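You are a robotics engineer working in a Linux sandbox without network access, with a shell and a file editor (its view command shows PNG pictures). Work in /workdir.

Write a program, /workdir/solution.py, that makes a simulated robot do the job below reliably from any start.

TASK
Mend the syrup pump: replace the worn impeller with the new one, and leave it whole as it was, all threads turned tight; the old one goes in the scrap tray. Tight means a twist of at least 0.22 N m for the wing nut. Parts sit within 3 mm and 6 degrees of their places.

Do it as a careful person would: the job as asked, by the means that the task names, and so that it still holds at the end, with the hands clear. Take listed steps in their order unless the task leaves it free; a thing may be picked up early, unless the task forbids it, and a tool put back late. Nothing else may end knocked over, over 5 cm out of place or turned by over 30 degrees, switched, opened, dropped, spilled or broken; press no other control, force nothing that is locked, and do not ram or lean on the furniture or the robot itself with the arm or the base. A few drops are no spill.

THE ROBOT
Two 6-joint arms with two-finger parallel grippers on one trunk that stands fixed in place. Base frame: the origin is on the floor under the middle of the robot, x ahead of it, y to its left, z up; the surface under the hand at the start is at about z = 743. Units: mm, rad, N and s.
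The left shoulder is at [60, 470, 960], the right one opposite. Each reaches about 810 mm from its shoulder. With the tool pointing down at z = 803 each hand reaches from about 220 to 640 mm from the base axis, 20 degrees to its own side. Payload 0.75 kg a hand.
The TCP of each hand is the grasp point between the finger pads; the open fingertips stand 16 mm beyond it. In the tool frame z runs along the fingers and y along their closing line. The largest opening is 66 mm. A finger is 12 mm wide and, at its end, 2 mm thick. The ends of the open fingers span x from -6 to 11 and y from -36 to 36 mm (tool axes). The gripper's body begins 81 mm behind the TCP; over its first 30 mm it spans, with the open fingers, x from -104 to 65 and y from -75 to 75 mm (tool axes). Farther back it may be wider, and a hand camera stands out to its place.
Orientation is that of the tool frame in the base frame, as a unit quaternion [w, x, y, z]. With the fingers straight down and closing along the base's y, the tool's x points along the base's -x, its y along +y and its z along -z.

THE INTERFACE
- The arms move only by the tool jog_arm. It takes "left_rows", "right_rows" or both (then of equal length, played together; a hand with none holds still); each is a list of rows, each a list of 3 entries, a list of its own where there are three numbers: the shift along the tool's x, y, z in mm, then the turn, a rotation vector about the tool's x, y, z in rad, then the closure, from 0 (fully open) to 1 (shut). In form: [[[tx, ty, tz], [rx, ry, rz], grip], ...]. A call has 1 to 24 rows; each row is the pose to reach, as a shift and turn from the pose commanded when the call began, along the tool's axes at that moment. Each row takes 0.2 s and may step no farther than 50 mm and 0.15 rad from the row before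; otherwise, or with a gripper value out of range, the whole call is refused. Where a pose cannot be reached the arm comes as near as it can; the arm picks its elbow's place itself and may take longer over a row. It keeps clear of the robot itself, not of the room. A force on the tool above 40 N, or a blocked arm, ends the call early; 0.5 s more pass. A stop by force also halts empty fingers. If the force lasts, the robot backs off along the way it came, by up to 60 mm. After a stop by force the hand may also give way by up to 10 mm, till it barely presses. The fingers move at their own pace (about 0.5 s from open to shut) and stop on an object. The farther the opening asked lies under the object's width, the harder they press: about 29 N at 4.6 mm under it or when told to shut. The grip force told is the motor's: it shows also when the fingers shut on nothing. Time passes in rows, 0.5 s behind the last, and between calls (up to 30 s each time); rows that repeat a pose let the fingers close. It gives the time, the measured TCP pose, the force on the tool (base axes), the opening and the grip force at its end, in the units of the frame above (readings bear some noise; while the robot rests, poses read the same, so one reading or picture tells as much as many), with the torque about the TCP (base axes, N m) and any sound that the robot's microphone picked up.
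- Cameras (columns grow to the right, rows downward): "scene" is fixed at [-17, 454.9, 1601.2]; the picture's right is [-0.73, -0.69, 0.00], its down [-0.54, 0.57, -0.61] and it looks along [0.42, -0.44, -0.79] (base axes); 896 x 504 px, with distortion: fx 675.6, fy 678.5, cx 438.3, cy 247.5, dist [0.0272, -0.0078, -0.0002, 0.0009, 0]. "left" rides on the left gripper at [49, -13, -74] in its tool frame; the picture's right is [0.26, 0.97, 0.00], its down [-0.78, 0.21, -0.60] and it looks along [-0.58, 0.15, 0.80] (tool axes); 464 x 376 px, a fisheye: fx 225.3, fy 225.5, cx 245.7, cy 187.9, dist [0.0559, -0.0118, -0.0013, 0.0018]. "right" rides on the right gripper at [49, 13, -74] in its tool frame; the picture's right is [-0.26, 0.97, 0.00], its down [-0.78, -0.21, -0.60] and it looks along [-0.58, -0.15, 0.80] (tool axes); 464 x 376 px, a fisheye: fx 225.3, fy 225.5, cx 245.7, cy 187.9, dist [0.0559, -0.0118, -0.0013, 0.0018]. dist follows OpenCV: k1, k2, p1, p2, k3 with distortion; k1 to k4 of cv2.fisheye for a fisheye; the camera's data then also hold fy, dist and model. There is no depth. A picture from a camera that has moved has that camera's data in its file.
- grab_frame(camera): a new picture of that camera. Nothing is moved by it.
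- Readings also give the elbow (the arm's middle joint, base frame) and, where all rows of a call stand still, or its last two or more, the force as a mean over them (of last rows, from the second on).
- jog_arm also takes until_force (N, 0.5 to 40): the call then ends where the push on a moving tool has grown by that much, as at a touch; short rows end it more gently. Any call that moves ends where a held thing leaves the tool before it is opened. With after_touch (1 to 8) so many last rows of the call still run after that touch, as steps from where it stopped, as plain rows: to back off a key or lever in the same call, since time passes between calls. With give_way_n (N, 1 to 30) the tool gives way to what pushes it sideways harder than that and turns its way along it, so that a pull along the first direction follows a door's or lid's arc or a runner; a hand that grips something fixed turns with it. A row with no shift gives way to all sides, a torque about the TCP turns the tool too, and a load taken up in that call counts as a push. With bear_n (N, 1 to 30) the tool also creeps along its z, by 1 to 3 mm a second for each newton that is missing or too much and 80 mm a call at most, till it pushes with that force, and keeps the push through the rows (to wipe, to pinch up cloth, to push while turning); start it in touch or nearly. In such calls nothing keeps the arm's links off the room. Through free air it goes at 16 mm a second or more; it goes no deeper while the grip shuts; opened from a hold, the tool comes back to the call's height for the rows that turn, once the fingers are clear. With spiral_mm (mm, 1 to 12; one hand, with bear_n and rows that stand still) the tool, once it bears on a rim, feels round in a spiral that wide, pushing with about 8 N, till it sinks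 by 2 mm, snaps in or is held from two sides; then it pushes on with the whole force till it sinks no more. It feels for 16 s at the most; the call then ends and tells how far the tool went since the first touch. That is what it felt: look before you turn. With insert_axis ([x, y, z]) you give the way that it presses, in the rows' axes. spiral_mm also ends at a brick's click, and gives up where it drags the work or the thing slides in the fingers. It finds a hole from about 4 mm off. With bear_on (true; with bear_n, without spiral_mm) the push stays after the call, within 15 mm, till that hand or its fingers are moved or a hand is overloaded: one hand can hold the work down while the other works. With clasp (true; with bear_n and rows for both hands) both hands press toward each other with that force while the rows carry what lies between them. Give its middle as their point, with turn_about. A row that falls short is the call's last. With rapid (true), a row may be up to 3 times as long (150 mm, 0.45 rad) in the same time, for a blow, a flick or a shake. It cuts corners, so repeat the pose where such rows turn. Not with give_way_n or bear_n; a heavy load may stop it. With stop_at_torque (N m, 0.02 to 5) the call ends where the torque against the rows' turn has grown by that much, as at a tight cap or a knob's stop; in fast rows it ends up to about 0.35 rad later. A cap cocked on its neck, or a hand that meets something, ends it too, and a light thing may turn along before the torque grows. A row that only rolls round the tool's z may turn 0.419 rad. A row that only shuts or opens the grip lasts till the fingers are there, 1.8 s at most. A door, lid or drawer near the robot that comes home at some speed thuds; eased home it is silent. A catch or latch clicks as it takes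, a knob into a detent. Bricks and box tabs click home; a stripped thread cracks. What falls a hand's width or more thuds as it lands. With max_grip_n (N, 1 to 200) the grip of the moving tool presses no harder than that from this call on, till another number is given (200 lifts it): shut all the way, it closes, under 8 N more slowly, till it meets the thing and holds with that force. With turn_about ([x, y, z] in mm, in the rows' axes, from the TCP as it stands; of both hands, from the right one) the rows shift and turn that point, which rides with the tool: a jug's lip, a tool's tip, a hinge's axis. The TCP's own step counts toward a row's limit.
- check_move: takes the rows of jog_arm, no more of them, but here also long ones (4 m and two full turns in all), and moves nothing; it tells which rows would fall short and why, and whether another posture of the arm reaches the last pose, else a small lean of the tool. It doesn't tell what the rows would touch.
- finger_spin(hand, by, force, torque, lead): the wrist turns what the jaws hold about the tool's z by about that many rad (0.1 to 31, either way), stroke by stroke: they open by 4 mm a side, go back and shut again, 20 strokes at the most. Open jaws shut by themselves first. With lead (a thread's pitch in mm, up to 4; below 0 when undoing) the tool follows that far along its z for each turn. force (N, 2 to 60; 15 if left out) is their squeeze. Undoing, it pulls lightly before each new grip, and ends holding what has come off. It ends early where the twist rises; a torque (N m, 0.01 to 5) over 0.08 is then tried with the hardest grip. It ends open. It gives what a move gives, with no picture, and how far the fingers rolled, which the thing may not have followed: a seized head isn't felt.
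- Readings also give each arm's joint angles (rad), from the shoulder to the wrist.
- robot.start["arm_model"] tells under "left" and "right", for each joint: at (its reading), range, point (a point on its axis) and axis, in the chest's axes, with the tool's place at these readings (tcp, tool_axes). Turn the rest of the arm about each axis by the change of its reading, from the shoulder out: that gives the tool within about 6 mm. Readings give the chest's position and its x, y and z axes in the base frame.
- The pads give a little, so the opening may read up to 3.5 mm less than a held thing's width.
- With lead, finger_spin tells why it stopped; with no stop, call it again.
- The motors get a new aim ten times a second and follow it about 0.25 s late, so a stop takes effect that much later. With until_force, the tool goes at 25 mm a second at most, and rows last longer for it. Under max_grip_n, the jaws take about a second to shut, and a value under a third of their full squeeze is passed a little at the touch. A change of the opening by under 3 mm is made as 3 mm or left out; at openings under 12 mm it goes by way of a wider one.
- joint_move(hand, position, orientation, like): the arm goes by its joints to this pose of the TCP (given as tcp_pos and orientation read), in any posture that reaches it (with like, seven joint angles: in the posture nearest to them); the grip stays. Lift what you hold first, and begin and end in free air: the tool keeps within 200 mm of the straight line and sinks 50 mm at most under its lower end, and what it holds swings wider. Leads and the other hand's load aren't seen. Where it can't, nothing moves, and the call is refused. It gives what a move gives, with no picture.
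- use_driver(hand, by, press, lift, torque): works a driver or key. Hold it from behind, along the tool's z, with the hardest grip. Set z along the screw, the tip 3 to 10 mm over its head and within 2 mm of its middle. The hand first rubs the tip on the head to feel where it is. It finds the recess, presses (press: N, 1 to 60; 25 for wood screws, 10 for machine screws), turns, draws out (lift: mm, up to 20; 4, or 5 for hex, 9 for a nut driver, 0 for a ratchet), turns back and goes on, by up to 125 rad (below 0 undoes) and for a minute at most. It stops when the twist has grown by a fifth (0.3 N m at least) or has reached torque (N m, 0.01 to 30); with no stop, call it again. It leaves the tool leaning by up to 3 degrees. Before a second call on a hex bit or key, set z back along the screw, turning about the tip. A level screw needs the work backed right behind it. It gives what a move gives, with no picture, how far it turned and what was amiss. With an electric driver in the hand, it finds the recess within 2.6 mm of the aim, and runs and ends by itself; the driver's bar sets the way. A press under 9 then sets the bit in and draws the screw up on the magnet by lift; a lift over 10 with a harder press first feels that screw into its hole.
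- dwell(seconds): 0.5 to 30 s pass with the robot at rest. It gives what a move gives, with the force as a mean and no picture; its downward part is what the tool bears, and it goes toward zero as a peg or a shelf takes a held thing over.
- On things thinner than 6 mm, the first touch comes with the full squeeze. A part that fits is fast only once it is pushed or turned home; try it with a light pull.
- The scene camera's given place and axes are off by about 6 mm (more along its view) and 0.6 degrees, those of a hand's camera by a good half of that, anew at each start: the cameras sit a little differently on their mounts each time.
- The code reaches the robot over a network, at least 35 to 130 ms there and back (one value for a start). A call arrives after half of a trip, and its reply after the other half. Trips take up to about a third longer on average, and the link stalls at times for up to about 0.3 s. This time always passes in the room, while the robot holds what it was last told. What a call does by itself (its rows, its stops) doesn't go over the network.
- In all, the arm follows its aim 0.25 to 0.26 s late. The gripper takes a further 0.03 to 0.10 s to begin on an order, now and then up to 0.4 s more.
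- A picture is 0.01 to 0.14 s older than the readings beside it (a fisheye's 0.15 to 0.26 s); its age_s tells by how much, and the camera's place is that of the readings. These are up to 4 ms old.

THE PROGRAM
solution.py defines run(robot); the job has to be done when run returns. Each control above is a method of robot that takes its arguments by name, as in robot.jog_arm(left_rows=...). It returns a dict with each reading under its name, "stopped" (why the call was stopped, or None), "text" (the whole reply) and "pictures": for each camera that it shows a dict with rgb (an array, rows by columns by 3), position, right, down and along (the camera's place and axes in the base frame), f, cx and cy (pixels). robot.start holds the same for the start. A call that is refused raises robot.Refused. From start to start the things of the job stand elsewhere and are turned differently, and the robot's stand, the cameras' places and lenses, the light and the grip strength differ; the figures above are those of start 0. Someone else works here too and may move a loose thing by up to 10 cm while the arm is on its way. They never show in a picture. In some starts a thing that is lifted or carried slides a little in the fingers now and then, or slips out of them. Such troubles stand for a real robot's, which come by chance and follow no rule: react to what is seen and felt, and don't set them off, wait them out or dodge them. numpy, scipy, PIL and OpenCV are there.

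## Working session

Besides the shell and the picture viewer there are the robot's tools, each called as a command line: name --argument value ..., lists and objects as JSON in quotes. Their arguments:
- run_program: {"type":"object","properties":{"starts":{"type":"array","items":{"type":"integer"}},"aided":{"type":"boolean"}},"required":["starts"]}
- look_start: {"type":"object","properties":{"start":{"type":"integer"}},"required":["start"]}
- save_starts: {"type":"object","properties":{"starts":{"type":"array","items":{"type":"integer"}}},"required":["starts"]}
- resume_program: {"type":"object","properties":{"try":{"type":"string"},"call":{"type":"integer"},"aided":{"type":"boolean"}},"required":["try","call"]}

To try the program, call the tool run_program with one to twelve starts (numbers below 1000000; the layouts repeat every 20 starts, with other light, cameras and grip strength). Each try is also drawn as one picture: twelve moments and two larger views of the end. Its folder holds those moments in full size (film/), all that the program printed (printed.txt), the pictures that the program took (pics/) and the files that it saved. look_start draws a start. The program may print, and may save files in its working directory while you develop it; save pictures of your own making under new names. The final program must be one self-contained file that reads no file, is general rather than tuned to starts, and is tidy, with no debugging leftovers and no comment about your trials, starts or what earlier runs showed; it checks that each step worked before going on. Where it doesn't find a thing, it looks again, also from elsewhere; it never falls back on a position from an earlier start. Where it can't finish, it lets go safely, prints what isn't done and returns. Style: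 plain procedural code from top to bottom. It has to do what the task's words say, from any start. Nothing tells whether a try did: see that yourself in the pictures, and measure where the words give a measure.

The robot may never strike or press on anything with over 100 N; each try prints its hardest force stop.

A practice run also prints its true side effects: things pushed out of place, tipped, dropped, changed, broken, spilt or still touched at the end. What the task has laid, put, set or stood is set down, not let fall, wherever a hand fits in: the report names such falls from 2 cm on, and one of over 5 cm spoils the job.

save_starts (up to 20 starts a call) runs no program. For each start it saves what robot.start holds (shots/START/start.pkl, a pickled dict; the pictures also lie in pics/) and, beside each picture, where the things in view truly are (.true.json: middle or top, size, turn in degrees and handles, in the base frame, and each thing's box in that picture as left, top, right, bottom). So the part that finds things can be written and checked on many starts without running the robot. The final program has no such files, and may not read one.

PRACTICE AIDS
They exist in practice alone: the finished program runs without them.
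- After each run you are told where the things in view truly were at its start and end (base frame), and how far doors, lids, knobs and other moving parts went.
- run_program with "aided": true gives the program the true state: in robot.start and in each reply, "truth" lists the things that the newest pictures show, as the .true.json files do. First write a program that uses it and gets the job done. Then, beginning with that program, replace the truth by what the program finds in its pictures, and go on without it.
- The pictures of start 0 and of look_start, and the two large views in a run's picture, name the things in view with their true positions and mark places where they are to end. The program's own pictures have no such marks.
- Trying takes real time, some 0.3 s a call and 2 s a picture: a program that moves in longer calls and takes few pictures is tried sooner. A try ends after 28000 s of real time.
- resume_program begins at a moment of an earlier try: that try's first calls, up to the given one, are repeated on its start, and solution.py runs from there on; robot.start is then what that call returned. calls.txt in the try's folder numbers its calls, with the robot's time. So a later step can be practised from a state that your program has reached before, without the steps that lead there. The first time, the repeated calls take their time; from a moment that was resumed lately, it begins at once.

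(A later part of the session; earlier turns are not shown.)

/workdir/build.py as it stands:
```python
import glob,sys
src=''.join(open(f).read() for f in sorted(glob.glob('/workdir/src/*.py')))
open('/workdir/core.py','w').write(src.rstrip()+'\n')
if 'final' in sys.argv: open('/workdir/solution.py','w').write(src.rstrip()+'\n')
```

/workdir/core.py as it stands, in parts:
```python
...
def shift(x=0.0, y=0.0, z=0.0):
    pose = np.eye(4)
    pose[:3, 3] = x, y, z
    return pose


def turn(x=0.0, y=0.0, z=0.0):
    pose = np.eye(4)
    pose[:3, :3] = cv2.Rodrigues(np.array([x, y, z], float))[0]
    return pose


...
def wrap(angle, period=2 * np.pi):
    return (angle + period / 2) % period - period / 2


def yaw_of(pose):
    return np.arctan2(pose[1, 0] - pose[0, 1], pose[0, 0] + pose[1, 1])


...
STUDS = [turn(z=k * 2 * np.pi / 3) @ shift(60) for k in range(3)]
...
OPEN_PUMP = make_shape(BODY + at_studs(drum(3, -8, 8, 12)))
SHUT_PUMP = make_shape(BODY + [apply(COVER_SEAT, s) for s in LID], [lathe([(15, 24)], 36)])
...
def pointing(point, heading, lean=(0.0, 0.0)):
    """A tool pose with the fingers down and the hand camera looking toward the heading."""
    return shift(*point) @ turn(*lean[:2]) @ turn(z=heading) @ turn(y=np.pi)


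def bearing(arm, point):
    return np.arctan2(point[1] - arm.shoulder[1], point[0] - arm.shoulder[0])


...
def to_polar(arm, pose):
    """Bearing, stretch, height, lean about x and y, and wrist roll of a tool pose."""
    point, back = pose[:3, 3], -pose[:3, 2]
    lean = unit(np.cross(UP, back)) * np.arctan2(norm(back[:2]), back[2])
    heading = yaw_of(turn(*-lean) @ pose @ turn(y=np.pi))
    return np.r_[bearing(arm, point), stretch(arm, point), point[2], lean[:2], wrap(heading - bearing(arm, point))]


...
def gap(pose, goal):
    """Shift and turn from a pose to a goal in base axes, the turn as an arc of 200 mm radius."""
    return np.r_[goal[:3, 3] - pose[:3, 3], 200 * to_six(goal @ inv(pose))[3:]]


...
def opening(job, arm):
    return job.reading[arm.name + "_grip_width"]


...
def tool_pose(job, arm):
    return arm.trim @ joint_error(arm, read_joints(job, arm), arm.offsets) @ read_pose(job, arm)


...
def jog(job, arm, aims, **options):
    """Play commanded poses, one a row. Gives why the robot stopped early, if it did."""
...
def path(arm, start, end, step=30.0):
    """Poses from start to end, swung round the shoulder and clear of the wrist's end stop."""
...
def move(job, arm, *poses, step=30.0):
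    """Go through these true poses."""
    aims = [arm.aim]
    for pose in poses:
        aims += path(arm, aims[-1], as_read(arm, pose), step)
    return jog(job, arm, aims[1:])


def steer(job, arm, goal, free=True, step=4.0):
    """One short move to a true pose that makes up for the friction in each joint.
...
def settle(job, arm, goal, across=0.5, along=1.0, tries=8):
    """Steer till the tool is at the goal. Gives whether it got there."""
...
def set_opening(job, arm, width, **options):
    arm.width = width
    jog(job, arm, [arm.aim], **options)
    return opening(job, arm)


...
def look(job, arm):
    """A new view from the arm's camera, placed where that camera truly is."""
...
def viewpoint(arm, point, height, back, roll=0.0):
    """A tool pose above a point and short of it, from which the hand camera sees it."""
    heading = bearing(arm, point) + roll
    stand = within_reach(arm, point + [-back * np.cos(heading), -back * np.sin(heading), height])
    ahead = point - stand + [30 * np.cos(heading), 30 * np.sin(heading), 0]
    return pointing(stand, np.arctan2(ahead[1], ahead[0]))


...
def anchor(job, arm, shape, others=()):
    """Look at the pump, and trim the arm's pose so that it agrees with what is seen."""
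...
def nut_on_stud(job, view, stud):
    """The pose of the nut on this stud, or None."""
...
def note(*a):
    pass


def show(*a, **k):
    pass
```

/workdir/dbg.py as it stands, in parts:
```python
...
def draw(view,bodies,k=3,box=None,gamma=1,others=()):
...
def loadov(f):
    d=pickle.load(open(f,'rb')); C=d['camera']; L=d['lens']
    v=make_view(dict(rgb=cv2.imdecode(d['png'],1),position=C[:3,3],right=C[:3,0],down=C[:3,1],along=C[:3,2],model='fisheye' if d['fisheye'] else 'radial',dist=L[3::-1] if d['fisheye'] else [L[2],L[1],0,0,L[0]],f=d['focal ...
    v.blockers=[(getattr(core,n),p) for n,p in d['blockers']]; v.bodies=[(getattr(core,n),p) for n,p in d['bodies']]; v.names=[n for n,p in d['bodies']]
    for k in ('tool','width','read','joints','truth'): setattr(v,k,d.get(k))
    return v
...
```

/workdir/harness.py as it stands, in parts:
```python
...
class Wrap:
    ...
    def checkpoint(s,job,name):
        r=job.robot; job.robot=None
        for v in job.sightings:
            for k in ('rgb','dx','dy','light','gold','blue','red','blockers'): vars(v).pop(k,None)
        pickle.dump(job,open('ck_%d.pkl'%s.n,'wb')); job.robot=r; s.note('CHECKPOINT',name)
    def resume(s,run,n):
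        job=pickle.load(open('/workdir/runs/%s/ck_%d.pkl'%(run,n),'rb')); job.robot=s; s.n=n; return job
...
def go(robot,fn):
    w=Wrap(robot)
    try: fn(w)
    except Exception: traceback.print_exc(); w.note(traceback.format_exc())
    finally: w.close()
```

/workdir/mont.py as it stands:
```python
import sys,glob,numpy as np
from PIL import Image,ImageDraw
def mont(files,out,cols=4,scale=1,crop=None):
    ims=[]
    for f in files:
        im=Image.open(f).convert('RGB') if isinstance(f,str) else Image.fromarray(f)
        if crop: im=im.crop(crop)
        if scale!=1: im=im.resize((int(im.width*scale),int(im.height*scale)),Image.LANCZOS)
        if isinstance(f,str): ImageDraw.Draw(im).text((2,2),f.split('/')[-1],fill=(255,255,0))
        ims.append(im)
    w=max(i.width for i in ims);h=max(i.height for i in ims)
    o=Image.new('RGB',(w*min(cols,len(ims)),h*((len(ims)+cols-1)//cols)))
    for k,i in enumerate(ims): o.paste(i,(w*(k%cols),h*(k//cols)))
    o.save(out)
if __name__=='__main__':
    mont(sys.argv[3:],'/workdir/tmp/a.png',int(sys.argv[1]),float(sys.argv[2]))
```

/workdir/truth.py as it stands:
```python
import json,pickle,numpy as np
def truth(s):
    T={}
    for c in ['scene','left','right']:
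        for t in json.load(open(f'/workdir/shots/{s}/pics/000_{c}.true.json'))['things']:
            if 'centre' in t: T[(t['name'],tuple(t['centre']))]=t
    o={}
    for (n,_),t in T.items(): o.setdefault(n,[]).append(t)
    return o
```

```bash
cd /workdir; ls runs; cat runs/005*/notes.txt
```

```text
002_start1
003_start0
003_start16
003_start19
003_start3
004_start9
005_start9
[19 26s] anchor 0.644 [ 1.717  0.868 -0.973  0.004  0.005  0.002]
[19 26s] nut 1.000 0.568 [ 0.039 -0.206  0.329  0.    -0.     0.417]
[28 36s] settle 8 [0.1 0.6 2.2 1.4 0.6 0.1]
[29 36s] anchor 0.498 [-0.22  -1.212  1.076  0.001  0.005  0.004]
[29 36s] nut 0.968 0.384 [ 0.145 -0.04   1.056  0.     0.     0.49 ]
[35 42s] settle 6 [ 0.1  0.2  0.7  1.2  0.7 -0.2]
[36 42s] anchor 0.512 [ 0.151 -1.099  1.605 -0.     0.006  0.005]
[36 42s] nut 1.000 0.353 [-0.005  0.063  0.292 -0.     0.     0.435]
[42 47s] settle 6 [-0.4 -0.2  1.  -1.5  0.3  1.1]
[42 47s] at [ 0.4  0.2 21.1] [   0.4   -0.1 -101.8] 51.900 0.000 [0.5, 0.5, 0.0] [-0.2, 0.13, 0.04]
[42 47s] CHECKPOINT pregrip
[43 48s] grip [ 0.3  0.5 21. ] [   0.5    0.  -101.6] 37.400 32.800 [2.2, 1.1, 2.7] [-0.14, 0.09, 0.02]
[44 48s] anchor 0.509 [ 0.264 -0.98   1.492 -0.001  0.005  0.006]
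[44 48s] nut 1.000 0.319 [-0.025 -0.001  0.182  0.     0.     0.425]
[45 72s]   >> finger_spin {'stopped': 'the grip shut on nothing', 'fingers rolled': -4.363, 'strokes': 2}
[45 72s] spin [ 1.2  1.1 21.6] [  0.4  -0.6 172. ] 13.600 21.300 [-3.7, -3.2, 0.9] [0.19, -0.02, 0.01]
[46 72s] anchor 0.506 [-1.048 -0.61   1.299  0.002  0.001  0.002]
[46 72s] nut 1.000 0.286 [ 0.081 -0.05  -0.261  0.     0.     0.931]
[47 97s]   >> finger_spin {'stopped': 'the arm has no room for the strokes', 'fingers rolled': -0.244, 'strokes': 3}
[47 97s] spin [ 0.8  0.3 21.6] [ -0.1   0.  130. ] 13.900 24.200 [3.2, 1.2, 4.7] [0.09, 0.0, -0.1]
[48 97s] anchor 0.535 [-1.737  0.045  1.205  0.001 -0.001  0.007]
[48 97s] nut 1.000 0.288 [ 0.069  0.026 -0.773 -0.     0.     0.043]
[52 104s] anchor 0.468 [ 1.644  1.176 -1.39   0.005 -0.003 -0.002]
[52 104s] nut 0.962 0.482 [ 0.182  0.103 -0.835  0.     0.     1.773]
[56 110s] settle 3 [-0.3  0.4 -0.6 -0.7  2.  -0.4]
[57 110s] anchor 0.543 [ 0.947 -0.321  0.994  0.001  0.003  0.003]
[57 110s] nut 1.000 0.366 [-0.035 -0.132  0.606  0.    -0.     1.773]
[65 117s] settle 8 [ 0.9  1.1  1.   0.6 -1.  -1. ]
[66 117s] anchor 0.515 [ 1.521  0.031  1.28   0.001 -0.002  0.002]
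[66 117s] nut 1.000 0.316 [ 0.057 -0.046  0.2    0.    -0.     1.71 ]
[68 119s] settle 2 [-0.1  0.1  0.9 -0.5 -0.8  0. ]
[68 119s] at [ 0.1 -0.1 20.7] [   0.1    0.2 -100.6] 51.900 0.000 [-0.9, -1.8, -2.2] [0.2, -0.1, -0.03]
[68 119s] CHECKPOINT pregrip
[69 120s] grip [ 0.3 -0.2 20.7] [   0.2   -0.  -100.6] 37.400 33.200 [0.7, 0.7, -0.5] [0.07, 0.1, 0.01]
[70 120s] anchor 0.613 [ 1.189  0.013  2.033 -0.    -0.003  0.003]
[70 120s] nut 1.000 0.276 [ 0.014 -0.04   0.063  0.    -0.     1.646]
[71 121s] turn [ 0.9  0.3 20.2] [  0.5   0.2 -56.3] 37.400 33.500 [-1.1, -1.3, -0.2] [0.6, -0.16, -0.02]
[72 122s] turn [ 0.5  0.7 20.1] [  0.5   0.1 -11.5] 37.400 32.800 [2.8, 4.4, -0.3] [0.15, 0.33, 0.05]
[73 123s] turn [ 0.2  0.9 20.1] [ 0.6  0.2 33.6] 37.400 32.800 [0.6, 2.0, 0.9] [0.04, 0.24, 0.0]
[74 124s] turn [-0.4  0.6 20.3] [ 0.4  0.2 78.4] 37.400 33.300 [-0.4, 1.1, 0.8] [0.11, 0.02, -0.04]
[76 127s] back [-0.4 -0.  20.3] [  0.3   0.4 -99.9] 50.500 0.100 [3.6, 6.3, -0.6] [-0.12, 0.24, -0.01]
[77 127s] anchor 0.502 [-0.195 -0.986  1.617  0.002  0.001 -0.028]
[77 127s] nut 1.000 0.337 [ 0.063 -0.227  0.238  0.    -0.     1.708]
[79 129s] turn [-0.3  0.1 20.6] [  0.2  -0.1 -54.7] 37.400 33.100 [1.9, 2.0, 1.2] [0.24, 0.06, 0.01]
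[80 130s] turn [-0.3  0.1 20.7] [ 0.2  0.1 -9.7] 37.400 32.800 [3.0, 5.6, 1.2] [0.03, 0.33, 0.0]
[81 131s] turn [-0.4 -0.  20.7] [ 0.3  0.1 35.2] 37.400 33.300 [2.1, 1.7, 0.0] [0.08, 0.21, -0.04]
[82 132s] turn [-0.3 -0.  20.8] [ 0.2 -0.  80.1] 37.400 33.500 [2.0, 4.6, 0.3] [-0.04, 0.07, -0.03]
[84 135s] back [-0.2 -0.3 20.9] [  0.1  -0.1 -98.1] 50.500 0.000 [3.4, 6.2, -0.9] [-0.12, 0.13, 0.04]
[85 135s] anchor 0.526 [-0.024 -0.973  1.984  0.    -0.001 -0.02 ]
[85 135s] nut 1.000 0.375 [ 0.053 -0.076  0.45   0.    -0.     1.688]
[87 138s] turn [ 0.4  0.4 20.8] [  0.4   0.2 -54.9] 37.400 33.200 [5.0, 7.3, 0.5] [0.0, 0.1, -0.03]
[88 139s] turn [ 0.3  0.7 20.9] [ 0.5  0.1 -9.7] 37.400 32.600 [1.6, 1.8, 0.3] [0.25, 0.11, -0.03]
[89 140s] turn [ 0.   0.9 20.8] [ 0.5  0.3 34.7] 37.400 33.200 [4.4, 4.5, -0.3] [0.02, 0.18, -0.01]
[90 141s] turn [-0.3  0.6 21.1] [ 0.3  0.1 79.7] 37.400 32.600 [1.8, 1.3, 1.2] [0.18, -0.04, -0.09]
[92 144s] back [-0.2  0.3 20.7] [  0.1   0.1 -98.4] 50.200 0.200 [1.6, 4.5, -1.1] [-0.16, 0.09, 0.03]
[93 144s] anchor 0.537 [ 1.2   -0.338  1.098  0.001 -0.002  0.002]
[93 144s] nut 1.000 0.347 [ 0.061 -0.089  2.34   0.    -0.     1.655]
[95 146s] turn [ 0.   0.5 21.7] [  0.4   0.3 -56.3] 37.100 33.300 [-0.1, -0.5, 2.0] [0.42, -0.17, 0.0]
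[96 147s] turn [ 0.   0.5 21.7] [  0.2   0.2 -11.7] 37.100 33.500 [-0.8, -0.1, 0.0] [0.36, 0.01, -0.08]
[97 148s] turn [ 0.   0.5 21.8] [ 0.3  0.2 34. ] 37.100 33.100 [1.4, 3.9, 0.4] [-0.02, 0.15, -0.05]
[98 149s] turn [-0.   0.6 21.8] [ 0.4  0.1 78.9] 36.800 32.800 [3.4, 4.1, 2.9] [-0.19, 0.06, -0.02]
[100 152s] back [ 0.2 -0.2 21.7] [  0.2   0.3 -99.7] 49.900 0.100 [1.2, 0.6, -0.9] [-0.1, 0.0, 0.05]
[101 152s] anchor 0.528 [-0.015 -0.95   1.05   0.001 -0.001 -0.019]
[101 152s] nut 1.000 0.384 [-0.002 -0.115  1.87   0.    -0.     1.666]
[102 154s] CHECKPOINT mid
```

```bash
cd /workdir; python3 -c "
from dbg import *
fs=sorted(glob.glob('runs/005_start9/ov/*'))
ims=[]
for c in (29,36,70):
    v=loadov([f for f in fs if '/%04d'%c in f][0]); ims+=[draw(v,v.bodies,4,(130,30,360,200)),draw(v,[],8,(190,95,305,180))]
mont(ims,'tmp/a.png',2,.8)"
```

```text
(no output)
```

View /workdir/tmp/a.png

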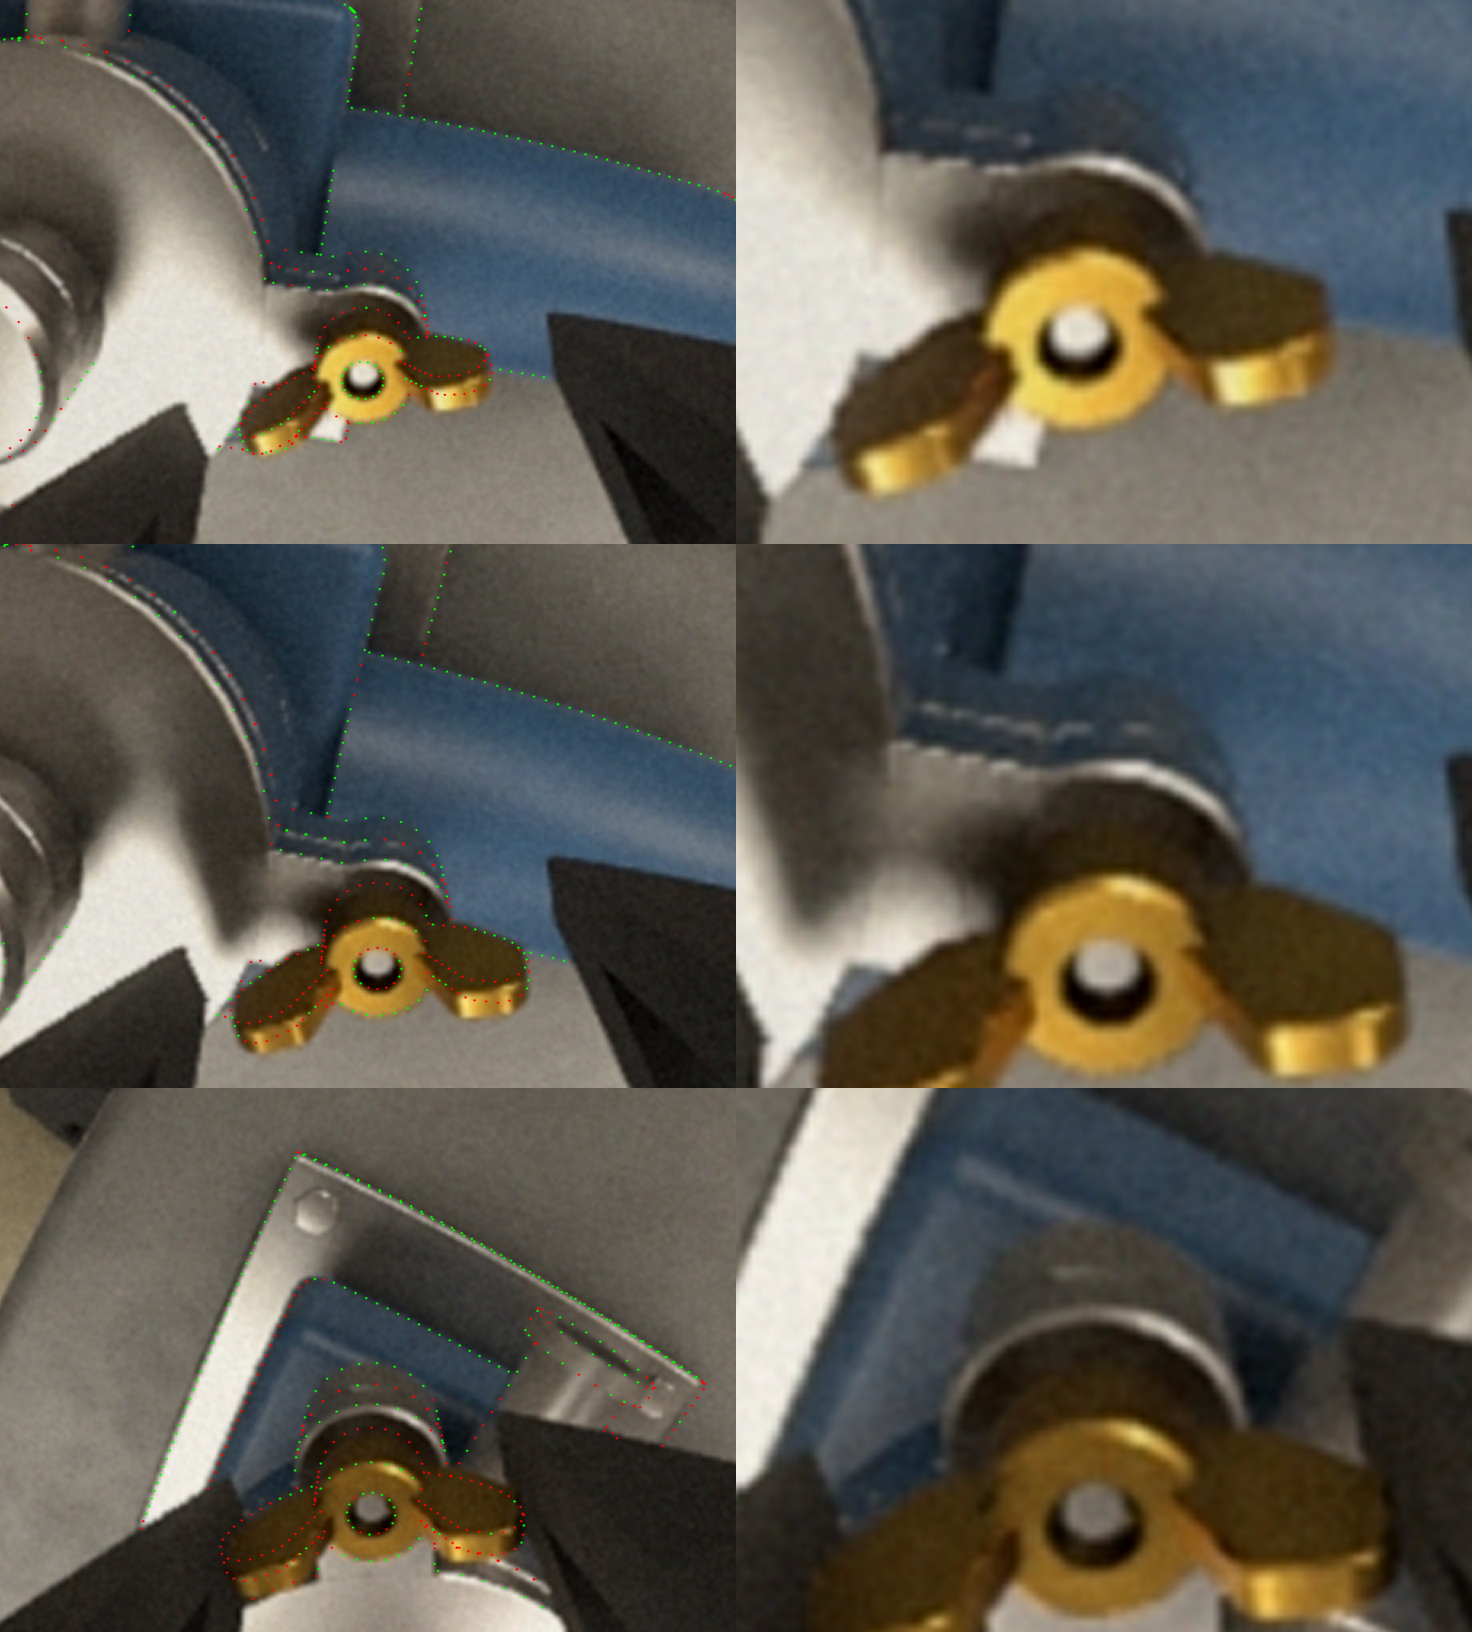

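```bash
cd /workdir; cat >> src/f_work.py <<'E'
def height_of(job, arm):
    return tool_pose(job, arm)[2, 3]


def lower(job, arm, goal, press=4.0, beyond=6.0):
    """Go down toward a pose till something bears the tool. Gives how far above the pose it stays."""
    level = height_of(job, arm) - goal[2, 3]
    while level > -beyond - press:
        level -= 2.5
        steer(job, arm, shift(z=level) @ goal, free=False)
        note("lower", level, gap(goal, tool_pose(job, arm)).round(1), job.reading[arm.name + "_ft_force"])
        if height_of(job, arm) - goal[2, 3] > level + press:
            break
    return height_of(job, arm) - goal[2, 3]


def roll(job, arm, angle, rise=0.0, step=0.4):
    """Roll the wrist; a positive angle does a right-hand thread up."""
    count = int(abs(angle) / step) + 1
    shares = np.arange(1, count + 1) / count
    return jog(job, arm, [shift(z=rise * s) @ arm.aim @ turn(z=angle * s) for s in shares])


def comes_up(job, arm):
    """Pull lightly on what is gripped. Gives whether it came along."""
    aim, start = arm.aim, tool_pose(job, arm)
    steer(job, arm, shift(z=7) @ start, free=False)
    note("pull", gap(start, tool_pose(job, arm)).round(1), job.reading[arm.name + "_ft_force"], opening(job, arm))
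    if height_of(job, arm) - start[2, 3] > 3:
        return True
    jog(job, arm, [aim])
    return False


E
python3 build.py; cat > solution.py <<'E'
import sys; sys.path.insert(0,'/workdir')
import harness
from core import *
def main(w):
    job=w.resume('005_start9',102); L,R=job.arms
    def rep(tag,seat):
        T=tool_pose(job,R); r=job.reading; w.note(tag,(T[:3,3]-seat[:3,3]).round(1),np.degrees(to_polar(R,T)[3:]).round(1),r['right_grip_width'],r['right_finger_force'],r['right_ft_force'],r['right_ft_torque'])
    set_opening(job,R,52); move(job,R,shift(z=60)@tool_pose(job,R))
    for k,spot in ((1,(330,-450)),(0,(330,-520)),(2,(330,-590))):
        seat=job.pump@STUDS[k]; p=seat[:3,3]; b=bearing(R,p); R.width=52
        move(job,R,pointing(p+[0,0,80],b),pointing(p+[0,0,50],b))
        v=anchor(job,R,SHUT_PUMP); n=nut_on_stud(job,v,STUDS[k])
        h=b+wrap(yaw_of(n)+np.pi/2-b+1.5,np.pi)-1.5
        move(job,R,pointing(p+[0,0,46],h))
        v=anchor(job,R,SHUT_PUMP); n=nut_on_stud(job,v,STUDS[k])
        h+=wrap(yaw_of(n)+np.pi/2-h,np.pi); G=pointing([p[0],p[1],n[2,3]+21],h)
        for i in range(22):
            settle(job,R,G,1,1.5)
            if i%3==0: v=anchor(job,R,SHUT_PUMP); n=nut_on_stud(job,v,STUDS[k])
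            set_opening(job,R,0); roll(job,R,-np.pi,.5); G=shift(z=.5)@G
            if i>3 and comes_up(job,R): break
            set_opening(job,R,50); roll(job,R,np.pi)
        rep('off %d'%i,seat)
        move(job,R,shift(z=50)@tool_pose(job,R),step=10); w.show(look(job,R),[]); rep('up',seat)
        R.trim=np.eye(4); q=np.r_[spot,job.table+8+21]; G=pointing(q,bearing(R,q))
        move(job,R,shift(z=160)@G,shift(z=15)@G); w.note('rest',lower(job,R,G)); w.show(look(job,R),[])
        set_opening(job,R,52); move(job,R,shift(z=50)@G); w.show(look(job,R),[]); move(job,R,shift(z=170)@G)
    w.checkpoint(job,'nuts off')
    p=job.pump[:3,3]; b=bearing(R,p); R.width=60
    for h,z,back in ((-1.5,50,20),(1.5,50,20),(0,40,110),(0,60,0)):
        move(job,R,viewpoint(R,p,z+15,back,h)); v=anchor(job,R,SHUT_PUMP); w.show(v,[(SHUT_PUMP,job.pump)])
    G=pointing(p+[0,0,21],b); settle(job,R,G,1,1); set_opening(job,R,0); rep('knob',job.pump); w.show(look(job,R),[])
    for z in (6,12,18,24): steer(job,R,shift(z=z)@G,False); rep('lift',job.pump)
    move(job,R,shift(z=70)@G,step=10); w.show(look(job,R),[]); rep('up',job.pump)
    R.trim=np.eye(4); q=np.r_[440,-590,job.table+8+29]; G=pointing(q,bearing(R,q))
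    move(job,R,shift(z=160)@G,shift(z=20)@G); w.note('rest',lower(job,R,G)); w.show(look(job,R),[])
    set_opening(job,R,60); move(job,R,shift(z=60)@G); w.show(look(job,R),[]); move(job,R,shift(z=170)@G)
    for h,z,back in ((-1.5,50,20),(1.5,50,20),(0,40,110),(0,30,30),(0,30,-40)):
        move(job,R,pointing(p+[-back*np.cos(b+h),-back*np.sin(b+h),z+15],b+h)); v=anchor(job,R,OPEN_PUMP); w.show(v,[(OPEN_PUMP,job.pump)])
    w.checkpoint(job,'open')
def run(robot): harness.go(robot,main)
E
```

```text
(no output)
```

resume_program --try "005_start9" --call 102

```text
start 9: the program ran to its end; ended at 565 s after 326 calls; force stops 3, the hardest at 51 N; side effects: none; picture: runs/006_start9/film.png
truly, at the start (base frame, mm): syrup pump middle [389.0, -125.0, 796.0], turned -85.0 degrees; new impeller middle [457.0, -437.0, 770.0], turned 17.0 degrees; pump cover middle [354.0, -129.0, 854.0], turned -85.0 degrees; wing nut middle [401.0, -124.0, 857.0], turned -150.0 degrees; wing nut middle [304.0, -80.0, 857.0], turned 43.0 degrees; wing nut middle [314.0, -186.0, 857.0], turned 94.0 degrees; scrap tray top [488.0, 65.0, 743.0], turned -99.0 degrees; scrap tray middle [488.0, 65.0, 752.0], turned -99.0 degrees; drip insert middle [378.0, 310.0, 752.0], turned -86.0 degrees; spares board middle [406.0, -523.0, 743.0], turned -97.0 degrees; pump leaflet middle [744.0, -302.0, 878.0], turned -87.0 degrees
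truly, at the end (base frame, mm): syrup pump middle [384.0, -128.0, 796.0], turned -81.0 degrees; new impeller middle [452.0, -453.0, 770.0], turned 19.0 degrees; pump cover middle [354.0, -141.0, 870.0], turned -86.0 degrees; wing nut middle [342.0, -512.0, 754.0], turned -34.0 degrees; wing nut middle [325.0, -460.0, 758.0], turned 29.0 degrees; wing nut middle [314.0, -193.0, 862.0], turned 5.0 degrees; worn impeller middle [336.0, -135.0, 831.0], turned -81.0 degrees; scrap tray top [488.0, 65.0, 743.0], turned -99.0 degrees; scrap tray middle [488.0, 65.0, 752.0], turned -99.0 degrees; drip insert middle [378.0, 310.0, 752.0], turned -86.0 degrees; deli cup middle [743.0, 49.0, 776.0], turned -4.0 degrees; pump leaflet middle [744.0, -302.0, 878.0], turned -87.0 degrees
```

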